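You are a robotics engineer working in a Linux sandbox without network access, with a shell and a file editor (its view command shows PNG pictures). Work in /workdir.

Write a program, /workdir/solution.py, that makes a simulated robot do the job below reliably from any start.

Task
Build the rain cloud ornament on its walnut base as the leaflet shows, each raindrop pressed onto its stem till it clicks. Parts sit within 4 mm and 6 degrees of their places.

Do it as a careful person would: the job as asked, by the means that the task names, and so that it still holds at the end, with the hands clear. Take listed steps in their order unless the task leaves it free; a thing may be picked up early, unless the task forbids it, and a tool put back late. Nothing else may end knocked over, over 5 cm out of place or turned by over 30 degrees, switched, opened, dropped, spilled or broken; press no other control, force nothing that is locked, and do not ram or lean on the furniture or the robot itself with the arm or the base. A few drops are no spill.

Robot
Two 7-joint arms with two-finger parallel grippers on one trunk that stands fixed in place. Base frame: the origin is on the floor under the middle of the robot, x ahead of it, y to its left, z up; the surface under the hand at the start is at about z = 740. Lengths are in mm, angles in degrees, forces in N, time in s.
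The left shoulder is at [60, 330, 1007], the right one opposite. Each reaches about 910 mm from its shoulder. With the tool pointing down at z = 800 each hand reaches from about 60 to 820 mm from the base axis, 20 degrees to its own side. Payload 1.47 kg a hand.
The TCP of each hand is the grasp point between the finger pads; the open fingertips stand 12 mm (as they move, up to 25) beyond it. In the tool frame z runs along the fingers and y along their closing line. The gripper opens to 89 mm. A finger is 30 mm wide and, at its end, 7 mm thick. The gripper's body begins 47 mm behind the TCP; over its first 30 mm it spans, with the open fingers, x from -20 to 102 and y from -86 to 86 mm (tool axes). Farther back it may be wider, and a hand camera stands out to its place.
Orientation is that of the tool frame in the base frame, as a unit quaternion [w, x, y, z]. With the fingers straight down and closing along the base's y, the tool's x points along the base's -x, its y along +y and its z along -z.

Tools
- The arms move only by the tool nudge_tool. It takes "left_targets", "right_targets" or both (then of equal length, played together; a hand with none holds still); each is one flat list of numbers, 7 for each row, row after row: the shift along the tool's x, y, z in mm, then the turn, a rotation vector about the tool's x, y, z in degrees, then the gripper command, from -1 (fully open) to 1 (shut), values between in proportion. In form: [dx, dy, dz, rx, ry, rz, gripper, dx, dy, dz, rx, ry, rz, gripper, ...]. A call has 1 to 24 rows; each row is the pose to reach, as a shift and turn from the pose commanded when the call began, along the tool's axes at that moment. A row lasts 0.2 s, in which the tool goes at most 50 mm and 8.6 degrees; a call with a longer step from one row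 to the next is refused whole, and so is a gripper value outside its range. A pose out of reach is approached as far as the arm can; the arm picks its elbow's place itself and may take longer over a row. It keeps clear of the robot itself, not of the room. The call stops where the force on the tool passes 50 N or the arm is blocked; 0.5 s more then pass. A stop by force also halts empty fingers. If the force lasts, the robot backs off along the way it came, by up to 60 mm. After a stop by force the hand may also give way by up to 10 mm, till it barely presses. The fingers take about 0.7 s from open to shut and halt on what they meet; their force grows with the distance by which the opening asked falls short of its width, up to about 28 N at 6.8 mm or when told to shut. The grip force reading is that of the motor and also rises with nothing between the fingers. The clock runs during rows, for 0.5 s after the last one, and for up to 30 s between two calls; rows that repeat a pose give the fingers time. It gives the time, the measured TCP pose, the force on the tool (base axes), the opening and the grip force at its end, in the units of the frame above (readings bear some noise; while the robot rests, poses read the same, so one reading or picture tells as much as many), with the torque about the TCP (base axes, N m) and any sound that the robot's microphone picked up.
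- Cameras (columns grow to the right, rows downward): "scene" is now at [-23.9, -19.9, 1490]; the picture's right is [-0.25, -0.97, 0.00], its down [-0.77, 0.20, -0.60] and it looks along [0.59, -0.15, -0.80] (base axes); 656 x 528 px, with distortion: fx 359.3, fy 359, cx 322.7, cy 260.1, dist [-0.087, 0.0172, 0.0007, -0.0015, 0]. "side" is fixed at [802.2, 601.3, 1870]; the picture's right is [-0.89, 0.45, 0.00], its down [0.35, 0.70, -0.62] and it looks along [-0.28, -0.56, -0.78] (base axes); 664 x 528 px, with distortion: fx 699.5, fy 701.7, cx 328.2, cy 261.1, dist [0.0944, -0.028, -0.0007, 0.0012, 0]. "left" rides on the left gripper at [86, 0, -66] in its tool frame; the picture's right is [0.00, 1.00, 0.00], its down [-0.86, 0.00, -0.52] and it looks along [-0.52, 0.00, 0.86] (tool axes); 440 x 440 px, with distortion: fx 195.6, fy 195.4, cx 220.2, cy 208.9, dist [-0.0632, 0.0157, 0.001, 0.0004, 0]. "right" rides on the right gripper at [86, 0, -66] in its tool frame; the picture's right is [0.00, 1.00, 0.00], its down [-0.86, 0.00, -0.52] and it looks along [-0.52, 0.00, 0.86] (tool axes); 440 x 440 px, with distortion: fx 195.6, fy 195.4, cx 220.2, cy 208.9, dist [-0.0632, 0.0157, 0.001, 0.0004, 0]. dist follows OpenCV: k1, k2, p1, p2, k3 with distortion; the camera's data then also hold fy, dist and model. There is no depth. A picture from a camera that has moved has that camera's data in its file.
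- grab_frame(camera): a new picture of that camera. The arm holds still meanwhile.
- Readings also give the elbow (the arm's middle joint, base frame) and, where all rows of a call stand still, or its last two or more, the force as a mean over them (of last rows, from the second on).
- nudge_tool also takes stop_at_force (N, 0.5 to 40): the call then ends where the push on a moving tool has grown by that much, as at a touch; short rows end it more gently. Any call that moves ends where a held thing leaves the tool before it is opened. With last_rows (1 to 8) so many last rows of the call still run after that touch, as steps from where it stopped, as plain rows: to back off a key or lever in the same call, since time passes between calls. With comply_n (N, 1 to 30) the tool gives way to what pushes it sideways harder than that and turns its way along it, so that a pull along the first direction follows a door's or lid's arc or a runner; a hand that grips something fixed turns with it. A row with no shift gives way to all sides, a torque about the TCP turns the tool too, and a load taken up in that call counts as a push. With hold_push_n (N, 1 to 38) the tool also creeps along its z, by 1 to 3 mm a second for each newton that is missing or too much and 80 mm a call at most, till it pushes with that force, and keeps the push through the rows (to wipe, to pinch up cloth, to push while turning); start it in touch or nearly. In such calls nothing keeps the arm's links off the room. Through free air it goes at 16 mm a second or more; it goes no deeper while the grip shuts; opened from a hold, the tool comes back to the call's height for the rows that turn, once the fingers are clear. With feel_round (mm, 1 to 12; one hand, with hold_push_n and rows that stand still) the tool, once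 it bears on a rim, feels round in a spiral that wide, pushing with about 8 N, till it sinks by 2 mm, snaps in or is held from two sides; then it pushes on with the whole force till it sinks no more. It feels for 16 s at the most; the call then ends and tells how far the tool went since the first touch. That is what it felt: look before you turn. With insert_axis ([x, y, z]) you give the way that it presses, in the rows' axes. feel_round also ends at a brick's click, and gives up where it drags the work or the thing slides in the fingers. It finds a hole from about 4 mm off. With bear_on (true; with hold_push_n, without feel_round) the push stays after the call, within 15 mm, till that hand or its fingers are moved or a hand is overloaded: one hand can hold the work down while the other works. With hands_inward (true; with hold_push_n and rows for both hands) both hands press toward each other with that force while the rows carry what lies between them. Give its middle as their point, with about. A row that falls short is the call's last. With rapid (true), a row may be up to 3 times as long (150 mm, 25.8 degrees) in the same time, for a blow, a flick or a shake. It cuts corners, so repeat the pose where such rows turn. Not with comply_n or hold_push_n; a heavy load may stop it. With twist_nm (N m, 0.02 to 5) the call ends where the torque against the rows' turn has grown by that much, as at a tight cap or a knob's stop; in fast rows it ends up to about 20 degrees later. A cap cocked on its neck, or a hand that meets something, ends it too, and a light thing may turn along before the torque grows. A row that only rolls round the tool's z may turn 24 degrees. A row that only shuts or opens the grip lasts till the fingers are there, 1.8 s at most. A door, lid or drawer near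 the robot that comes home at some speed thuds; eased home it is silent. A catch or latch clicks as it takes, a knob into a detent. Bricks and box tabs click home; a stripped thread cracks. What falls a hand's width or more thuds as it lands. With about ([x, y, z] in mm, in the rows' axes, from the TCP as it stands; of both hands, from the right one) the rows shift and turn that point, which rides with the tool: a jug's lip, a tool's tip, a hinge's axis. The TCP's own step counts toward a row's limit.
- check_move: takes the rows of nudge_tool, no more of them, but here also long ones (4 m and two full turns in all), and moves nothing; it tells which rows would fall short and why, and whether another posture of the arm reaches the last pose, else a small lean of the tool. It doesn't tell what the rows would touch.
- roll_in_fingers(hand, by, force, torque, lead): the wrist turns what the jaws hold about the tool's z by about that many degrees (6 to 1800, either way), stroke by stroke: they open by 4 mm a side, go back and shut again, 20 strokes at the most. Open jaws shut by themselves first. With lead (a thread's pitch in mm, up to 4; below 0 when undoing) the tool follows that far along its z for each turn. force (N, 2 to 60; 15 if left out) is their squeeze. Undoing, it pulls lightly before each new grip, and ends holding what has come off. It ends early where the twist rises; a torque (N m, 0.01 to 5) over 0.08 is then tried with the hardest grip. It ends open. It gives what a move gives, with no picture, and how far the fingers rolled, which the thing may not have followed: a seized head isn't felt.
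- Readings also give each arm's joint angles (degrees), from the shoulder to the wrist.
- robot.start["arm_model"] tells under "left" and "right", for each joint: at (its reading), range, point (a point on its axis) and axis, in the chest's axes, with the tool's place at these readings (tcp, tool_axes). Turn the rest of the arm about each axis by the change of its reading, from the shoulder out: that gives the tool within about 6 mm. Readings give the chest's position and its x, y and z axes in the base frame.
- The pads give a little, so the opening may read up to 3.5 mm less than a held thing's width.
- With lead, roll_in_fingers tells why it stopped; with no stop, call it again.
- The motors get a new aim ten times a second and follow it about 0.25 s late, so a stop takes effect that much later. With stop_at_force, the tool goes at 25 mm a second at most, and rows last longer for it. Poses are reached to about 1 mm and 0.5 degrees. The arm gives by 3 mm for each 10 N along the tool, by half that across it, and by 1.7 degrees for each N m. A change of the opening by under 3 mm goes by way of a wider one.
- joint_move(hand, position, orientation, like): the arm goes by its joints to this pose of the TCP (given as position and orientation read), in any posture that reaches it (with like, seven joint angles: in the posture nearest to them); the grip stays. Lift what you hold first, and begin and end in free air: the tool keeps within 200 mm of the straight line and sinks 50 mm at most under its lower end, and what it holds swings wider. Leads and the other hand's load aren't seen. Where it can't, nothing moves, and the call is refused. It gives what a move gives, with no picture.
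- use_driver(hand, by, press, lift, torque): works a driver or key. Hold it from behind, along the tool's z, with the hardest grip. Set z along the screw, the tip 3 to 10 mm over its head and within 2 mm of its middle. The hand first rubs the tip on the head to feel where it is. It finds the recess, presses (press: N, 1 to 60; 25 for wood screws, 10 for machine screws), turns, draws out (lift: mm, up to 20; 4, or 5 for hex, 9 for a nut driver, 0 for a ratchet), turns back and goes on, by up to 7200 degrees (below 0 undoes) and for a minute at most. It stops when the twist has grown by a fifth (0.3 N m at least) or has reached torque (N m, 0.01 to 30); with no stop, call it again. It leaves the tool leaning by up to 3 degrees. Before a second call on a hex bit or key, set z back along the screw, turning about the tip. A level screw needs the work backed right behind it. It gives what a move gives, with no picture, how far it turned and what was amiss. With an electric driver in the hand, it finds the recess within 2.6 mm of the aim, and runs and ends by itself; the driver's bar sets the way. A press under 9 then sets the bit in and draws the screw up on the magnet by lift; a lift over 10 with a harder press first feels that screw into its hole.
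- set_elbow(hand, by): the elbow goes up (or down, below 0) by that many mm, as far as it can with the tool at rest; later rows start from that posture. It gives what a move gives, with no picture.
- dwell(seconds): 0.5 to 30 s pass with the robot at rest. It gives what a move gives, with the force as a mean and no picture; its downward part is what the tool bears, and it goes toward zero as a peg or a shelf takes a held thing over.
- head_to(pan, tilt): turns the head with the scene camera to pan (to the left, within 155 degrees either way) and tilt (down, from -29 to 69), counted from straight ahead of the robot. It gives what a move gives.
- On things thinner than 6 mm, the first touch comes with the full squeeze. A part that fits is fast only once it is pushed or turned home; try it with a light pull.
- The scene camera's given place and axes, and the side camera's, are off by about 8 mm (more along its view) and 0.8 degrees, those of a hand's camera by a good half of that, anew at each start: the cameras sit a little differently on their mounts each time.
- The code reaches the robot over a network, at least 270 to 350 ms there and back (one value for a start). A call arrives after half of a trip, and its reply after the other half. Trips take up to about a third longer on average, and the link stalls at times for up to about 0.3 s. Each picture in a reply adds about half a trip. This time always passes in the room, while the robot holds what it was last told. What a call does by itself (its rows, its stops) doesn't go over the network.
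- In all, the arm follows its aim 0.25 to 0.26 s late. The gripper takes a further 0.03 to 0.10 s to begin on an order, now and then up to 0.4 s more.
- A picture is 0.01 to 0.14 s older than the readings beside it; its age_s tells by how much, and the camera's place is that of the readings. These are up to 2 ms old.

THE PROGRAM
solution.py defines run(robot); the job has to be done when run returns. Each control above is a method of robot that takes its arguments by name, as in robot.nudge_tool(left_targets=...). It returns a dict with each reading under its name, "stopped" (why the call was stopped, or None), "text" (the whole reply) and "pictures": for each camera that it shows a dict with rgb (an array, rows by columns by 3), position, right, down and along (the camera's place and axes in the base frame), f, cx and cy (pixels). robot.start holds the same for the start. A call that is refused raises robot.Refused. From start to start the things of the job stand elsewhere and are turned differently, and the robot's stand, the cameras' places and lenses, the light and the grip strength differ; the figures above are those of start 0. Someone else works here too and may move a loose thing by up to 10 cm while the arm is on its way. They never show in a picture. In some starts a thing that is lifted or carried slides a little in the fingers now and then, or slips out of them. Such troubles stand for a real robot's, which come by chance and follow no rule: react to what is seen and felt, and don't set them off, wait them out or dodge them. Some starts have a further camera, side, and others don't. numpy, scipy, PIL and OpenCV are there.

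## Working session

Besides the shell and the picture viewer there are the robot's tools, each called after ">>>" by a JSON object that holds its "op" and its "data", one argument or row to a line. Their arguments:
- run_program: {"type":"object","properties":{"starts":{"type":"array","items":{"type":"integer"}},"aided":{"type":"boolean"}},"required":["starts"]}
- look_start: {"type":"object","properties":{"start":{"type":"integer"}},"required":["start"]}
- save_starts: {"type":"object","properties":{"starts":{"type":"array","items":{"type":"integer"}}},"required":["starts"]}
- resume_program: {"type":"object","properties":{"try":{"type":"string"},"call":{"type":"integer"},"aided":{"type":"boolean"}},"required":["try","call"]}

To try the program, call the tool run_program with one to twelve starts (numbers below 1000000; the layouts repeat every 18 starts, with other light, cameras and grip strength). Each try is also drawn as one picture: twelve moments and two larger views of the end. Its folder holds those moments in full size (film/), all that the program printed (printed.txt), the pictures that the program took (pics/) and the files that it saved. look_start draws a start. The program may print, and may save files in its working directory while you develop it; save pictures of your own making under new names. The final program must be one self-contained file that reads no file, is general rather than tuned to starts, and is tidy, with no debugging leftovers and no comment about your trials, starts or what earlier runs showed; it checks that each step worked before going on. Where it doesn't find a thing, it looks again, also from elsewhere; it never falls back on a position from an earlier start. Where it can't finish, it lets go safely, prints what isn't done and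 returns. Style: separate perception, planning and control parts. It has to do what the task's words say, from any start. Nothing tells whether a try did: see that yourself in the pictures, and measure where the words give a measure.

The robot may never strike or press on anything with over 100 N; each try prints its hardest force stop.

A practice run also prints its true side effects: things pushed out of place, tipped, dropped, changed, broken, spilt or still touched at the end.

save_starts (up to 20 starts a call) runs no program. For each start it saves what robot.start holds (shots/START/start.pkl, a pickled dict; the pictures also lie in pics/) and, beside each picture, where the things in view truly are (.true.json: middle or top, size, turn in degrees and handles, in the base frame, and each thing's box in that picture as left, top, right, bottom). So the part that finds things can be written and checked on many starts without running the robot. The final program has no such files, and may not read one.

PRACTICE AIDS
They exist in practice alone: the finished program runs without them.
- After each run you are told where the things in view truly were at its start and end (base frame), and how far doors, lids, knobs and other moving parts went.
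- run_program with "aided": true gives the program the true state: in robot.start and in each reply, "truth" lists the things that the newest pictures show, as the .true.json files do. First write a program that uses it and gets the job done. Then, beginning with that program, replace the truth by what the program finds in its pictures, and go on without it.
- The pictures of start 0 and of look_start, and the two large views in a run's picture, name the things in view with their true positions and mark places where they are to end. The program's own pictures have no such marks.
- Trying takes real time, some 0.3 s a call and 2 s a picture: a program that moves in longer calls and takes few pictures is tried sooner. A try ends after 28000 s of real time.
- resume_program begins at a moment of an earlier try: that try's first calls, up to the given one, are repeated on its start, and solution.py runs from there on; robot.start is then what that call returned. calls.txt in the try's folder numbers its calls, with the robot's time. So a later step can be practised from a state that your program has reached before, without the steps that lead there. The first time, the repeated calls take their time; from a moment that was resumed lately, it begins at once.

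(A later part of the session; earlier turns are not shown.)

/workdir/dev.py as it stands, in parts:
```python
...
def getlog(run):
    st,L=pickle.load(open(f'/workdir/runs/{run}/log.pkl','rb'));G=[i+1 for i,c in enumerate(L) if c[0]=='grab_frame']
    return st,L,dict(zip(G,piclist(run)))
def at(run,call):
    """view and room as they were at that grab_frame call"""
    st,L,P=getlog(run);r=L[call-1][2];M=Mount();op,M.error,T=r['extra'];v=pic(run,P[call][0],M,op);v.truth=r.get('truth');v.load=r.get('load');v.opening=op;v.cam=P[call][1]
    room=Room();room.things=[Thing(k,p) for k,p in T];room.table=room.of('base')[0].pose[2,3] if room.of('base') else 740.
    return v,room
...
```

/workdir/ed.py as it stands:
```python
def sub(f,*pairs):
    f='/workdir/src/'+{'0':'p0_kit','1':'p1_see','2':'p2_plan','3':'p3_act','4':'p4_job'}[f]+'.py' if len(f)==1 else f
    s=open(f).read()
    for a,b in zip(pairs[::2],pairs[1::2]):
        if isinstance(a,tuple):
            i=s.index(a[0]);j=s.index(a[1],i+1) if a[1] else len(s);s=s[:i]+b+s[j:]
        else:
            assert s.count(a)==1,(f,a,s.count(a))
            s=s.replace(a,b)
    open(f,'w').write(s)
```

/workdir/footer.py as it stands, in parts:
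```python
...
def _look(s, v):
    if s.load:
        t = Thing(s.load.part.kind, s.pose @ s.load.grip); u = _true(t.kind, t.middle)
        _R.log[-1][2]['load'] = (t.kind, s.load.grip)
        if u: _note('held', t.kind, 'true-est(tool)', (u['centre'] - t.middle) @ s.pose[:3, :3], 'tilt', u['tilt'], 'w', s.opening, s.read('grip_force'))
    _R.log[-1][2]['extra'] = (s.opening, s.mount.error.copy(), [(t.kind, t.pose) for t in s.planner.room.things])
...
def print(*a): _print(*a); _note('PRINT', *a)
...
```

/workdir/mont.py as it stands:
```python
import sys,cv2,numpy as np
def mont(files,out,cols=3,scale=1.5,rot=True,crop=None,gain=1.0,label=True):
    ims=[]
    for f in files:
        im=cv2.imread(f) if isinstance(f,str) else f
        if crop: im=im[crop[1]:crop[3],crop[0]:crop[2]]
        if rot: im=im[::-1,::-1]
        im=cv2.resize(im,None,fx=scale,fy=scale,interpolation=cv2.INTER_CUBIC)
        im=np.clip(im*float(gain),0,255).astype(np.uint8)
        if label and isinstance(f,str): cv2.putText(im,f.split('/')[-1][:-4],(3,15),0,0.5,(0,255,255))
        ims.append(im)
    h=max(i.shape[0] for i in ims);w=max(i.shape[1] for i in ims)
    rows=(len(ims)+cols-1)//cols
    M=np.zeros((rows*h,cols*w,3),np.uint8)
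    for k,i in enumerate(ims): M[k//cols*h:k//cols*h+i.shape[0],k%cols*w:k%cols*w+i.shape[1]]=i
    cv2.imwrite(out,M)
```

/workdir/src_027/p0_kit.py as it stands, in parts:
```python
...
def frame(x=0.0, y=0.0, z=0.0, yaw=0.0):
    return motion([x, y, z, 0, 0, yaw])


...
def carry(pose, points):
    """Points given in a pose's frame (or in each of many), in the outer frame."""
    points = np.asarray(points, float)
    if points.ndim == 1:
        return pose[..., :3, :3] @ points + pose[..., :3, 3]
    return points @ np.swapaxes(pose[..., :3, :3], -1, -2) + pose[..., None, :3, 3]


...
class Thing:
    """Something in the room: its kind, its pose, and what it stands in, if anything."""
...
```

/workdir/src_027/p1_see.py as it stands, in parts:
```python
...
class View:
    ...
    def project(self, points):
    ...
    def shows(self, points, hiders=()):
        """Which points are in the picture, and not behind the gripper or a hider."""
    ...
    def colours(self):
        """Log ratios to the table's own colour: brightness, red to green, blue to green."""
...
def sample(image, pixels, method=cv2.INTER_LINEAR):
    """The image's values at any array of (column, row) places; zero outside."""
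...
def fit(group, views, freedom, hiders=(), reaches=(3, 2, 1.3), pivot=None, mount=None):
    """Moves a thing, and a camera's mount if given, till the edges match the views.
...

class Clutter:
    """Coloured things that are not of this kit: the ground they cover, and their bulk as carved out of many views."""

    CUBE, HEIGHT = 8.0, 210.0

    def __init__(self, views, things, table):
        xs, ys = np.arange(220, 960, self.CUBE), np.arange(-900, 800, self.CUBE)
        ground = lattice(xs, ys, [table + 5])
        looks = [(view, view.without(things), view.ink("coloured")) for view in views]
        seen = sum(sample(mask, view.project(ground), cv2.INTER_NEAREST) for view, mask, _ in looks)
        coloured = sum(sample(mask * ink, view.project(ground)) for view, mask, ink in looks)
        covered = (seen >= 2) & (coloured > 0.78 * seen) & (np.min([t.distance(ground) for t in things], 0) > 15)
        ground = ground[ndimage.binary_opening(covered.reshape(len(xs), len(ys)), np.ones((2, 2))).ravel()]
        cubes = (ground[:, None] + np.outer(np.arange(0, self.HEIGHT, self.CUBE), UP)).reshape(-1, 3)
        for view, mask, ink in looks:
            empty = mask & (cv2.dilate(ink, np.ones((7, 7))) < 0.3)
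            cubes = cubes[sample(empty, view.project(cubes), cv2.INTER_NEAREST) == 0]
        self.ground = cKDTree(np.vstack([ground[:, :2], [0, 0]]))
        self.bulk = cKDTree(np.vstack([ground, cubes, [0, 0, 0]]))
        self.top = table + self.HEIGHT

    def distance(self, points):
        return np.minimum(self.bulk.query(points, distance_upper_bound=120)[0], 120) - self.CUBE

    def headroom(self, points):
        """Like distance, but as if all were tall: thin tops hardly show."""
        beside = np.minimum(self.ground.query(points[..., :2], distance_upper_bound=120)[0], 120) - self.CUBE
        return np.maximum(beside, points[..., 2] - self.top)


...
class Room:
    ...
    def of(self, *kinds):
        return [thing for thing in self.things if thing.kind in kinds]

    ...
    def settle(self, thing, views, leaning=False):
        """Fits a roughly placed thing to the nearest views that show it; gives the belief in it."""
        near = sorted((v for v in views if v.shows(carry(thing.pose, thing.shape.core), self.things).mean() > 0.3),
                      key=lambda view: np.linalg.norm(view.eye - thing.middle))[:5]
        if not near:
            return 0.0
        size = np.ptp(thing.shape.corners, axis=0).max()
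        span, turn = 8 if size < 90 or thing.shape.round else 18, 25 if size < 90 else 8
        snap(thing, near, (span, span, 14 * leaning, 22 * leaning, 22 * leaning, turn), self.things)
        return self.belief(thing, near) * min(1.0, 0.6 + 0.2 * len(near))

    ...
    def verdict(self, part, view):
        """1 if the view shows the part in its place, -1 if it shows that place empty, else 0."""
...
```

```bash
cd /workdir && python - <<'E'
from ed import sub
sub('1','''            return 0
        fit([twin]''','''            return 0
        if part.kind.endswith("stem") and hole_gapes(part, view, others):
            return -1
        fit([twin]''','''class Clutter:''','''def hole_gapes(stem, view, hiders=()):
    """Whether the view shows a dark hole where a stem should stand and mirror the wood."""
    block = stem.support
    mouth = carry(block.pose, [*stem.offset[:2, 3], block.shape.corners[:, 2].max() + 0.5])
    ring = np.array([frame(yaw=yaw)[:3, 0] for yaw in range(0, 360, 30)])
    inside, around = (sample(view.colours[..., 0], view.project(mouth + radius * ring)) for radius in (1.2, 9))
    darker = np.median(around) - inside.min()
    return view.shows(mouth + 2 * ring, hiders).all() and darker > (0.7 if block.kind == "rack" else 1.3)


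class Clutter:''')
E
python - <<'E'
from dev import *
for run,a,b,p in(('027_start8',81,89,(599.3,11,745.5)),('027_start8',97,105,(599.3,91,745.5)),('027_start12',80,87,(648.6,.3,744.6)),('027_start12',94,98,(648.6,40.3,744.6))):
    out=[]
    for c in [c for c in getlog(run)[2] if a<c<=b]:
        v,room=at(run,c);out.append(room.verdict(Thing('short stem',frame(*p),room.of('rack')[0]),v))
    print(out)
E
for s in 6 16; do echo $s; grep -E "SEARCH|FOUND|TAKE|PRINT|FORCED|TURN|SETDOWN|held" runs/027_start$s/notes.txt | awk '/raindrop slipped/{p=1} p' | head -24| sed "s/'size.*'yaw'//; s/'foot_top.*//; s/  */ /g; s/true-est(tool)//; s/{'name.*centre'//" | cut -c1-120; done
```

```text
[-1, -1, -1]
[-1, -1, -1]
[-1, -1, -1]
[-1, -1]
6
373 t982 PRINT raindrop at +36 mm: the raindrop slipped out of the fingers
376 t988 SEARCH raindrop [ 604.4 -163.4 853.7]
390 t1018 FOUND True [ 659.3 -202.6 750. ] [0.63, -0.73, -0.28] : [659.0, -202.0, 750.0], : -6.0, 'tilt': 106, 
390 t1018 TAKE r raindrop [ 658. -201. 771.] yaw131 tilt30 cost2.4
401 t1048 held raindrop  [-1. -0.4 -0.6] tilt 0 w 23.6 3.7
407 t1060 SETDOWN right [359. -20. 770.] yaw-180 tilt30
413 t1077 TURNOVER (('long stem', 36),)
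413 t1077 TAKE r long stem [ 516. -214. 835.] yaw-0 tilt-30 cost1.1
421 t1102 SETDOWN right [ 384. -533. 769.] yaw60 tilt49
424 t1112 PRINT raindrop at +36 mm: the long stem slipped out of the fingers
427 t1118 SEARCH long stem [ 425.6 -456.1 770.1]
439 t1146 FOUND True [ 381. -490.2 744.2] [-0.6, -0.8, -0.0] : [381.0, -491.0, 744.0], : 144.0, 'tilt': 90, 
439 t1146 TAKE r long stem [ 368. -508. 770.] yaw53 tilt45 cost2.4
447 t1167 held long stem  [ 0. -0.5 -1.2] tilt 180 w 8.2 27.6
457 t1189 TAKE r raindrop [362. -20. 767.] yaw-180 tilt60 cost2.3
469 t1221 held raindrop  [ 0.4 -0.7 1.1] tilt 1 w 23.3 3.9
475 t1233 SETDOWN right [361. -20. 766.] yaw180 tilt60
482 t1254 TURNOVER (('long stem', 36),)
482 t1254 TAKE r long stem [ 517. -214. 835.] yaw-0 tilt-30 cost1.1
488 t1277 SETDOWN right [ 384. -532. 768.] yaw60 tilt49
494 t1292 PRINT raindrop at +36 mm: the raindrop didn't click
497 t1297 SEARCH long stem [ 375.4 -543.8 744.2]
507 t1318 FOUND True [ 386.1 -492.3 744.2] [0.54, 0.84, -0.0] : [386.0, -493.0, 744.0], : -33.0, 'tilt': 90, 
507 t1318 TAKE r long stem [ 397. -476. 770.] yaw57 tilt-38 cost2.4
16
254 t647 PRINT raindrop at +72 mm: the raindrop slipped out of the fingers
257 t652 SEARCH raindrop [414.6 -23.5 801.5]
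269 t676 FOUND True [396.4 -29.9 750.4] [0.86, 0.43, -0.28] : [396.0, -29.0, 750.0], : 101.0, 'tilt': 106, 
269 t676 TAKE r raindrop [ 429. -101. 768.] yaw18 tilt-7 cost0.8
278 t700 held raindrop  [ 0.8 -0.8 0.1] tilt 1 w 23.7 7.2
284 t712 SETDOWN right [ 460. -217. 768.] yaw90 tilt-8
289 t723 TURNOVER (('short stem', 72),)
289 t723 TAKE r short stem [ 615. -225. 805.] yaw90 tilt-30 cost0.9
294 t737 SETDOWN right [327. 61. 769.] yaw-180 tilt57
300 t752 PRINT raindrop at +72 mm: the raindrop didn't click
303 t757 SEARCH short stem [330.2 59.9 744.6]
313 t779 FOUND True [305.6 51.4 744.6] [-0.99, 0.11, 0.0] : [306.0, 52.0, 744.0], : -95.0, 'tilt': 90, 
313 t779 TAKE r short stem [286. 54. 770.] yaw-6 tilt-23 cost2.5
319 t812 SETDOWN right [ 333. -156. 769.] yaw129 tilt-23
320 t817 STOP stopped in row 15 (right hand): the held thing left the tool
320 t817 PRINT short stem at +72 mm: the short stem slipped out of the fingers
323 t822 SEARCH short stem [321.9 -39.1 790.7]
333 t840 FOUND True [312.5 -40.2 744.6] [-0.43, -0.9, -0.0] : [313.0, -40.0, 744.0], : -25.0, 'tilt': 90, 
333 t840 TAKE r short stem [306. -53. 771.] yaw64 tilt-38 cost2.1
338 t869 SETDOWN right [325. 86. 769.] yaw109 tilt-37
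343 t879 TAKE r short stem [328. 77. 770.] yaw109 tilt45 cost2.1
350 t899 held short stem  [ 1.3 -0.1 0.4] tilt 1 w 8.1 28.6
360 t918 TAKE r raindrop [ 459. -217. 768.] yaw90 tilt-7 cost0.7
369 t938 held raindrop  [ 1.5 -0.9 -0.4] tilt 0 w 23.8 3.1
```

```bash
cd /workdir; ls; cat mk.sh; cat src/p4_job.py
```

```text
an.py
ba0.py
cal.pkl
cam0.py
dev.py
drop.py
e1.py
e10.py
e11.py
e12.py
e13.py
e2.py
e3.py
e4.py
e5.py
e6.py
e7.py
e8.py
e9.py
ed.py
ex2.py
ex3.py
ex_head.py
fit0.py
footer.py
groups.pkl
ins.py
ins2.py
lib0.py
mk.sh
mkx.py
mock.py
mocks.sh
mont.py
pics
runs
shots
show.sh
solution.py
src
src_011
src_014
src_015
src_016
src_025
src_027
start0
t1.py
t2.py
t20.py
t21.py
t22.py
t23.py
t24.py
t25.py
t26.py
t27.py
t28.py
t29.py
t3.py
t30.py
t31.py
t32.py
t33.py
t34.py
t35.py
t36.py
t37.py
t38.py
t39.py
t4.py
t40.py
t41.py
t42.py
t43.py
t44.py
t45.py
t46.py
t47.py
t48.py
t49.py
t5.py
t50.py
t51.py
t52.py
t53.py
t54.py
t55.py
t56.py
t6.py
t7.py
t8.py
t9.py
tr.py
#!/bin/sh
# mk.sh [extra.py] : dev build; mk.sh final : clean build
cd /workdir
if [ "$1" = final ]; then cat src/p*.py > solution.py; else cat src/p*.py footer.py $1 > solution.py; fi
python -c "import ast;ast.parse(open('solution.py').read())"; wc -l solution.py


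# =============================================================================
# The job
# =============================================================================

# The leaflet's steps: each part, and where it goes along the base, to the right as seen from the front.
STEPS = ([("short stem", x) for x in (-72, 0, 72)] + [("long stem", x) for x in (-36, 36)]
         + [("raindrop", x) for x in (0, -72, 72, -36, 36)] + [("post", x) for x in (-110, 110)]
         + [("white cloud", 0), ("sun", SLOT_X), ("gray cloud", -SLOT_X)])
TRIES = 9
PECKS = 8


class Hollow(Setback):
    """There is nothing where a part should find its seat."""


class NoClick(Setback):
    """A raindrop went right down on its stem without a click."""


class Job:
    def __init__(self, robot):
        self.robot = robot
        self.room = Room()
        self.arms = [Arm(robot, side, self.room) for side in ("left", "right")]
        self.helper, self.builder = self.arms
        self.base = None
        self.built = {}

    def use(self, arm):
        """Gives the table to one arm."""
        for other in self.arms:
            if other is not arm:
                other.rest()
        return arm

    def nearest_arm(self, point):
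        """The arm for a place; the builder, unless the other is much nearer."""
        helper, builder = (np.linalg.norm(point - arm.kinematics.shoulder) for arm in (self.helper, self.builder))
        return self.helper if helper < builder - 80 else self.builder

    # ---- Looking around -----------------------------------------------------

    def survey(self):
        """Finds everything on the table, and how each hand's camera sits."""
        room = self.room
        overview, views = self.overlook()
        room.discover_leaflets(overview, views)
        views = self.find_base(views)
        own = [view for view in views if view.mount is self.builder.mount]
        for kind in CONTENTS:
            self.find_fixture(kind, own)
        self.find_front(own)
        rack = room.of("rack")[0]
        other = [view for view in views if view.mount is self.helper.mount]
        other += self.circle(self.use(self.helper), rack.middle, (90, 0, -90, -150))
        fit(room.of("base", "rack", "post"), other, FIXED, room.things, WIDE_SEARCH, mount=self.helper.mount)
        views = own + other
        for leaflet in room.of("leaflet"):
            fit([leaflet], views, ON_TABLE, room.things, WIDE_SEARCH)
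        for kind, count in LOOSE_PARTS.items():
            room.discover(kind, views, count)
            room.strays += [(kind, self.base.middle)] * (count - len(room.of(kind)))
        room.clutter = Clutter(views, room.things, room.table)
        if room.strays:
            self.find_strays()
            room.clutter = Clutter(views, room.things, room.table)

    def overlook(self):
        """First views from high above the table: the head's, and some of each hand."""
        def stations(arm, *places):
            for x, y, yaw in places:
                arm.unwind(shifted(tool_pose(yaw, 15), [x, y, TABLE_Z + 370]))
                yield arm.look()

        left, right = self.arms
        for arm in (right, left):
            arm.rise(max(TABLE_Z + 360 - arm.pose[2, 3], 0), step=42.0)
        right.unwind(right.rest_pose)
        views = list(stations(left, (450, 150, -20), (430, 380, 10)))
        left.rest()
        self.robot.head_to(pan=-15, tilt=48)
        overview = View(self.robot.grab_frame(camera="scene")["pictures"]["scene"], Mount())
        return overview, views + list(stations(right, (500, -450, -10), (450, -130, 10)))

    def circle(self, arm, point, turns, distance=300.0):
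        """Views of a point from several sides, counted from the arm's own heading."""
        turns = sorted(wrap(np.array(turns, float)), reverse=arm.twist > 0)
        return [view for turn in turns for view in arm.look_at(point, arm.kinematics.azimuth(point) + turn, distance)]

    def sweep(self, around):
        """More and more views of the table, beginning near a point."""
        points = lattice([340, 660], [-750, -450, -150, 150, 450], [self.room.table])
        for point in sorted(points, key=lambda p: np.linalg.norm(p - around)):
            arm = self.builder if self.builder.load or not self.room.clutter else self.nearest_arm(point)
            yield self.circle(self.use(arm), point, (-35, 35), 380.0)

    def find_base(self, views):
        """Finds the base, and with it the table's height and how the builder's camera sits."""
        for more in itertools.chain([[]], self.sweep(self.builder.pose[:3, 3])):
            views = views + more
            for base in spot("base", views, self.room.table, self.room.things):
                self.builder = self.nearest_arm(base.middle)
                self.helper = next(arm for arm in self.arms if arm is not self.builder)
                turn = heading(base.pose[:3, 0]) - self.builder.kinematics.azimuth(base.middle)
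                views += self.circle(self.use(self.builder), base.middle, turn + np.arange(4) * 90, 315.0)
                own = [view for view in views if view.mount is self.builder.mount]
                fit([base], own, (30, 30, 3, 0, 0, 10), (), WIDE_SEARCH, mount=self.builder.mount)
                if self.room.belief(base, own) > 0.78:
                    self.base, self.room.table = base, base.pose[2, 3]
                    self.room.things.append(base)
                    return views
                self.builder.mount.error = np.zeros(6)
        raise Setback("the base is not to be seen")

    def find_fixture(self, kind, views):
        for more in itertools.chain([[]], self.sweep(self.base.middle)):
            views += more
            if self.room.discover_fixture(kind, views):
                return
        raise Setback(f"the {kind} is not to be seen")

    def find_front(self, views):
        """Turns the base's frame so that its brass plate is at the front."""
        for turn in (None, 90, -90, 60, -60, 120, -120):
            if turn:
                face = carry(self.base.pose, [0, 48 * np.sign(turn), 13])
                views = views + self.builder.look_at(face, heading(self.base.pose[:3, 0]) + turn, 260.0)
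            side = plate_side(self.base, views, self.room.things)
            if side:
                self.base.pose = self.base.pose @ frame(yaw=90 + 90 * side)
                return
        raise Setback("the base's plate is not to be seen")

    def find_strays(self):
        while self.room.strays:
            self.search(*self.room.strays.pop())

    def search(self, kind, around):
        """Looks for a part near a point, in seats too, then all over the table; tells whether it showed."""
        around, views = np.r_[around[:2], self.room.table], []
        for part in self.empty_seats(kind):
            if np.linalg.norm((part.middle - around)[:2]) < 150 and self.tally(part, views, 2)[0] > 1:
                self.room.things.append(part)
                return True
        views = self.circle(self.use(self.nearest_arm(around)), around, (-50, 50), 340.0)
        for views in itertools.chain([views], self.sweep(around)):
            for guess in self.room.guesses(kind, views):
                arm = self.use(self.nearest_arm(guess.middle))
                close = self.circle(arm, guess.middle, (-80, 0, 80), 190.0 + LENGTH[kind] / 2)
                if self.room.confirm(guess, close, around):
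                    return True
        return False

    def empty_seats(self, kind):
        """A part of that kind in each seat that it may have dropped into."""
        parts = [Thing(kind, fixture.pose @ frame(*place), fixture) for fixture in self.room.of(*CONTENTS)
                 for name, place in CONTENTS[fixture.kind] if name == kind]
        parts += [Thing(kind, *self.goal(step)) for step in self.steps_left()[:1] if step[0] == kind]
        return [part for part in parts if all(other.distance(part.middle) > 0 for other in self.room.of(kind))]

    def tally(self, part, views, enough=1):
        """How many views show the part in its place, and how many don't; more are added while that is in doubt."""
        verdicts = [self.room.verdict(part, view) for view in views]
        for turn in sorted((-135, 0, 135), key=lambda turn: abs(turn - self.builder.twist)):
            if verdicts.count(1) < enough and verdicts.count(-1) < 4 / enough:
                more = self.circle(self.use(self.builder), part.middle, [turn], 200.0 + LENGTH[part.kind])
                verdicts += [self.room.verdict(part, view) for view in more]
                views += more
        return verdicts.count(1), verdicts.count(-1)

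    def track_base(self, view):
        """Brings the base's pose up to date; tells whether it still stood where it was."""
        before = self.base.pose
        if self.room.track(self.base, [view]):
            return np.linalg.norm(difference(before, self.base.pose)) < 3
        for views in itertools.chain([self.circle(self.builder, self.base.middle, (-60, 60), 380.0)],
                                     self.sweep(self.base.middle)):
            if self.room.relocate(self.base, views):
                return False
        raise Setback("the base is not to be seen")

    # ---- Building -----------------------------------------------------------

    def steps_left(self):
        return [step for step in STEPS if step not in self.built]

    def build(self):
        setbacks = collections.Counter()
        while self.steps_left():
            step = self.steps_left()[0]
            try:
                self.find_strays()
                self.fit_part(step, setbacks[step])
                if not self.steps_left():
                    self.inspect()
            except (Setback, self.robot.Refused) as setback:
                print(f"{describe(step)}: {setback}")
                self.recover()
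                setbacks[step] += 1
                if setbacks[step] == TRIES:
                    raise Setback(f"{describe(step)} failed {TRIES} times") from setback

    def fit_part(self, step, attempt):
        """Takes a part of the step's kind and puts it into its seat; later attempts vary the way."""
        arm, daring = self.builder, min(0.4 * attempt, 1.5)
        if arm.load and (attempt % 3 == 2 or arm.load.part.kind != step[0]):
            self.put_away(arm)
            self.inspect()
        if not arm.load:
            self.take(arm, *self.choose(step, daring))
        try:
            self.seat(arm, step, daring)
        except (Hollow, NoClick) as trouble:
            if step[0] == "raindrop":
                arm.rise(35, step=10.0)
                self.put_away(arm)
                mend = self.turn_over if isinstance(trouble, NoClick) else self.feel_for
                mend(stem_step(step))
            raise

    def goal(self, step):
        """The pose that a step's part is to have, and the thing that it sits in or on."""
        kind, x = step
        if kind in BASE_HOLES:
            return self.base.pose @ frame(x, 0, BASE_HEIGHT - HOLE_DEPTH), self.base
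        if kind == "raindrop":
            stem = self.built[stem_step(step)]
            return stem.pose @ frame(z=LENGTH[stem.kind] - SEAT_DEPTH[kind]), stem
        if kind == "white cloud":
            return self.base.pose @ frame(z=BASE_HEIGHT - HOLE_DEPTH + LENGTH["post"] - SEAT_DEPTH[kind]), self.base
        cloud = self.built["white cloud", 0]
        return cloud.pose @ frame(x, 0, SLOT_FLOOR), cloud

    def choose(self, step, daring):
        """The handiest loose part for a step, with its grasp; a part in an awkward place is fetched first."""
        kind, arm = step[0], self.builder
        if self.helper.load:
            self.put_away(self.helper)
        if not self.loose(kind) and not self.search(kind, self.base.middle):
            raise Setback(f"no loose {kind} is to be seen")
        for may_fetch in (True, False):
            options = [(part, arm.planner.grasp(part, *self.goal(step), arm.pose, daring)) for part in self.loose(kind)]
            options.sort(key=lambda option: option[1].cost if option[1] else np.inf)
            part, grasp = options[0]
            budget = grasp.cost - 1 if grasp else np.inf
            if budget < 2 or not may_fetch or not any(self.fetch(part, step, budget, daring) for part, _ in options):
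                break
        if not grasp:
            self.room.lose(part)
            raise Setback(f"no hand can get at the {kind}")
        return part, grasp

    def loose(self, kind):
        return [part for part in self.room.of(kind) if part not in self.built.values()]

    def fetch(self, part, step, budget, daring):
        """Sets a part down where the builder gets at it well, if that can be done at less than some cost."""
        place = free_place(self.room, [arm.kinematics.shoulder for arm in self.arms])
        yaws = () if part.support else range(0, 360, 360 if part.shape.round and part.upright else 45)
        goals = [place @ frame(yaw=yaw) @ part.shape.resting(part.pose) for yaw in yaws]
        sequels = [(self.builder.planner.grasp(Thing(part.kind, goal), *self.goal(step), self.builder.pose), goal)
                   for goal in goals]
        sequels = [(then.cost, goal) for then, goal in sequels if then and then.cost < budget]
        best = None
        for later, goal in sorted(sequels, key=lambda sequel: sequel[0])[:3]:
            for cost, *plan in self.ways_to_fetch(part, goal, daring):
                if cost + later < budget:
                    budget, best = cost + later, (goal, *plan)
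        if best:
            goal, arm, grasp, lift = best
            if lift:
                self.take(*lift)
            self.take(arm, part, grasp)
            self.set_down(arm, arm.planner.placing(arm.load, [goal], None, arm.pose))
            if lift:
                self.put_back(lift[0])
        return bool(best)

    def ways_to_fetch(self, part, goal, daring):
        """Cost, arm and grasp for each way; and how the other arm takes a post out of the way for it, if it does."""
        posts = [post for post in self.loose("post") if post.support and post.distance(part.middle) < 260]
        for (arm, other), post in itertools.product(itertools.permutations(self.arms), [None] + posts):
            grasp = arm.planner.grasp(part, goal, None, arm.pose, daring, without=post)
            lift = grasp and post and other.planner.grasp(post, post.pose, post.support, other.pose)
            if lift:
                yield grasp.cost + lift.cost + 1, arm, grasp, (other, post, lift)
            elif grasp and not post:
                yield grasp.cost, arm, grasp, None

    def close_on(self, arm, part, grasp):
        """Looks at the part from just above it and shuts the fingers on it; gives the tool's intended pose."""
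        self.use(arm).travel(raised(grasp.pick, grasp.rise), grasp.opening)
        before = part.pose
        if not (part.support or part.kind in BASE_HOLES or self.room.track(part, [arm.look()])):
            self.room.lose(part)
            raise Setback(f"the {part.kind} is no longer where it was")
        pick = part.pose @ np.linalg.inv(before) @ grasp.pick
        lowest = raised(pick, -4 * part.lying_rod)  # a lying rod is so thin that the fingers go down till they touch
        if not arm.move(raised(pick, 6), force=5) or arm.feel_to(lowest, 3) and arm.above(pick) > 3:
            if not part.support:
                self.room.lose(part)
            raise Setback(f"the fingers met something on the way to the {part.kind}")
        arm.shut(LIGHT_HOLD.get(part.kind, 0.0))
        return pick

    def take(self, arm, part, grasp):
        """Grips the part and lifts it clear."""
        pick = self.close_on(arm, part, grasp)
        self.built = {step: other for step, other in self.built.items() if other is not part}
        if not arm.holds(part, grasp):
            self.room.lose(part)
            raise Setback(f"the fingers missed the {part.kind}")
        off = difference(arm.pose, pick) * [1, 0, 1, 0, 1, 0]
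        arm.load = Load(part, motion(off) @ grasp.grip, grasp.width)
        self.room.things.remove(part)
        if not arm.rise(grasp.rise, step=10.0):
            raise Setback(f"the {part.kind} didn't come free")

    def let_go(self, arm, part):
        """Opens the fingers and raises them over the part."""
        arm.open(arm.opening + 10)
        if part not in self.room.things:
            self.room.things.append(part)
        arm.rise(carry(part.pose, part.shape.corners)[:, 2].max() + 45 - arm.pose[2, 3])

    def put_back(self, arm):
        """Returns the held rod to its hole in the rack."""
        part = arm.load.part
        place = arm.planner.placing(arm.load, [part.pose], part.support, arm.pose)
        self.use(arm).travel(raised(place, RACK_HEIGHT - RACK_FLOOR + HOVER[part.kind]))
        self.insert(arm, lambda: place, RACK_HEIGHT - RACK_FLOOR)
        self.let_go(arm, part)

    def set_down(self, arm, place):
        """Puts the held part on the table, with the tool at about that pose."""
        part, grip, _ = arm.load
        self.use(arm).travel(raised(place, 40))
        if arm.move(raised(place, 6), force=4):
            arm.feel_to(raised(place, -15), 3)
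        part.put(arm.pose @ grip)
        part.put(frame(*part.middle[:2], self.room.table) @ part.shape.resting(part.pose))
        self.let_go(arm, part)

    def put_away(self, arm):
        """Sets the held part down on a free place, in any way in which it rests, from as low as the hand allows."""
        place = free_place(self.room, [arm.kinematics.shoulder])
        goals = [place @ frame(z=z, yaw=yaw) @ stance for z in (0, 10, 25)
                 for stance in stances(arm.load.part.kind) for yaw in range(0, 360, 45)]
        goals.append(place @ arm.load.part.shape.resting(arm.pose @ arm.load.grip))
        self.set_down(arm, arm.planner.placing(arm.load, goals, None, arm.pose))

    def seat(self, arm, step, daring):
        """Pushes the held part home in its seat, lets go and checks that it sits."""
        part = arm.load.part
        self.insert(arm, lambda: self.line_up(arm, step, daring), SEAT_DEPTH[part.kind])
        part.put(*self.goal(step))
        self.built[step] = part
        self.let_go(arm, part)
        views = [arm.look()]
        if part.kind in BASE_HOLES:
            self.room.track(self.base, views)
        self.check(step, views)

    def line_up(self, arm, step, daring):
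        """Brings the held part over its seat and looks where that is; gives the tool's pose with the part home."""
        part, grip, _ = arm.load
        for _ in range(3):
            goal, support = self.goal(step)
            tool = np.linalg.inv(goal) @ arm.planner.placing(arm.load, [goal], support, arm.pose, daring)
            over = raised(goal @ tool, SEAT_DEPTH[part.kind] + HOVER[part.kind])
            aside = 60 * np.sign(over[:3, 1] @ (arm.kinematics.shoulder - over[:3, 3])) * (part.kind == "white cloud")
            self.use(arm).travel(over @ frame(y=aside))
            view = arm.look()
            view.clear = view.without([Thing(part.kind, view.tool @ grip)])
            if support.kind == "white cloud" and self.room.track(support, [view]) or self.track_base(view):
                break
        return self.goal(step)[0] @ tool

    def insert(self, arm, line_up, depth):
        """Lowers the held part again and again around its seat till it sinks in.

        line_up gives the tool's pose with the part home; it is asked anew each time, as a miss may drag the base.
        """
        part, foot = arm.load.part, arm.load.grip[:3, 3]
        search, rim = SeatSearch([1.0, RUB if part.kind in BASE_HOLES else 1.0]), depth
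        arm.sounds = ""
        for peck in range(PECKS):
            place = line_up()
            axes = frame(yaw=tool_yaw(place))[:3, :2]
            if peck == (0 if part.lying_rod else 1) and part.kind != "raindrop":
                rim = self.feel_rim(arm, place, depth)
            home = shifted(place, axes @ search.best())
            rim = max(rim, self.peck(arm, home, rim))  # a part that has slid down in the fingers touches earlier
            if "snap" in arm.sounds or arm.above(place) < rim - 6:
                break
            search.missed((carry(arm.pose, foot) - carry(place, foot)) @ axes)
            arm.rise(depth + HOVER[part.kind] - arm.above(place), step=10.0)
        else:
            raise Setback(f"the {part.kind} didn't go in")
        if part.kind == "raindrop" and "snap" not in arm.sounds:
            raise NoClick("the raindrop didn't click")

    def peck(self, arm, home, rim):
        """Pushes the held part toward home once; gives how far over it the part first bore on something."""
        kind = arm.load.part.kind
        arm.move(raised(home, arm.above(home)))
        if kind in LIGHT_HOLD:
            arm.shut()
        arm.move(raised(home, rim + 3), force=5)
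        if not arm.feel_to(raised(home, -9), 3):
            raise Hollow(f"there is nothing under the {kind}")
        touch = arm.above(home)
        if "snap" not in arm.sounds if kind == "raindrop" else touch > 1.5:
            arm.feel_to(raised(home, -9), 6)
        if kind in BASE_HOLES and arm.above(home) > max(rim, touch) - 2.5:
            arm.rub()
            arm.feel_to(raised(arm.pose, -9 - arm.above(home)), 6)
        return touch

    def feel_rim(self, arm, place, depth):
        """How far over its place the held part meets the seat's rim; it may sit higher or lower in the fingers."""
        beside = shifted(place, 7 * (place @ arm.load.grip)[:3, 0])
        arm.move(raised(beside, arm.above(place)))
        arm.feel_to(raised(beside, depth - 9), 3)
        rim = arm.above(place)
        arm.rise(4)
        return rim

    # ---- Checking and mending -----------------------------------------------

    def check(self, step, views):
        """Makes sure, by eye or else by touch, that a step's part sits in its place; if not, it isn't built."""
        there, gone = self.tally(self.built[step], views)
        if gone > there:
            self.feel_for(step, in_doubt=gone < there + 2)

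    def feel_for(self, step, in_doubt=True):
        """Shuts the fingers where a step's part should stand, which rights one that leans.

        in_doubt is whether to take it as being there if the hand can't get at that place.
        """
        part, arm, there = self.built[step], self.builder, in_doubt
        grasp = arm.planner.grasp(part, *self.goal(step), arm.pose)
        if grasp:
            self.close_on(arm, part, grasp if part.shape.round else grasp._replace(opening=FULL_OPENING))
            there = arm.holds(part, grasp)
            self.let_go(arm, part)
        if not there:
            self.room.lose(self.built.pop(step))
            raise Setback(f"the {describe(step)} is not in its place")

    def turn_over(self, step):
        """Lays a stem down, to be put back the other way up: a raindrop clicks on only one of its ends."""
        arm, stem = self.builder, self.built[step]
        place = raised(free_place(self.room, [arm.kinematics.shoulder]), 20)
        goals = [place @ frame(yaw=yaw) @ stances(stem.kind)[0] for yaw in range(0, 360, 60)]
        options = [(arm.planner.grasp(stem, goal, None, arm.pose), goal) for goal in goals]
        grasp, goal = min(options, key=lambda option: option[0].cost if option[0] else np.inf)
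        if grasp:
            self.take(arm, stem, grasp)
            self.set_down(arm, arm.planner.placing(arm.load, [goal], None, arm.pose))
            stem.reverse()
            self.room.lose(stem)

    def inspect(self):
        """Looks over all that is built."""
        views = self.circle(self.use(self.builder), self.base.middle + 130 * UP, (-135, 135), 360.0)
        self.room.track(self.base, views)
        for step, part in list(self.built.items()):
            part.put(*self.goal(step))
            if sum(self.room.verdict(part, view) for view in views) < 0:
                self.check(step, [])

    def recover(self):
        """After a setback, gets both hands into free air, and notes a part that is lost."""
        for arm in self.arms:
            if np.linalg.norm(difference(arm.pose, arm.rest_pose)) < 20:
                continue
            try:
                arm.wait(1.5)
            except Slipped:
                self.room.lose(Thing(arm.load.part.kind, arm.pose @ arm.load.grip))
                arm.load = None
            if not arm.load:
                arm.open(max(arm.opening + 8, 20))
            arm.rise(35)

    def finish(self):
        """Lets go safely, takes both hands away, and says what isn't done."""
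        for arm in self.arms:
            try:
                if arm.load:
                    self.put_away(arm)
                arm.rest()
            except (Setback, self.robot.Refused) as setback:
                print(f"Clearing the {arm.side} hand: {setback}")
        missing = [describe(step) for step in self.steps_left()]
        print("Not done: " + "; ".join(missing) if missing else "The ornament is built.")


def stem_step(step):
    """The step that sets up the stem for a raindrop's step."""
    return next((kind, step[1]) for kind, holes in BASE_HOLES.items() if step[1] in holes)


def describe(step):
    return f"{step[0]} at {step[1]:+.0f} mm"


def run(robot):
    job = Job(robot)
    try:
        job.survey()
        job.build()
    except (Setback, robot.Refused) as setback:
        print(f"Giving up: {setback}")
    job.finish()
```

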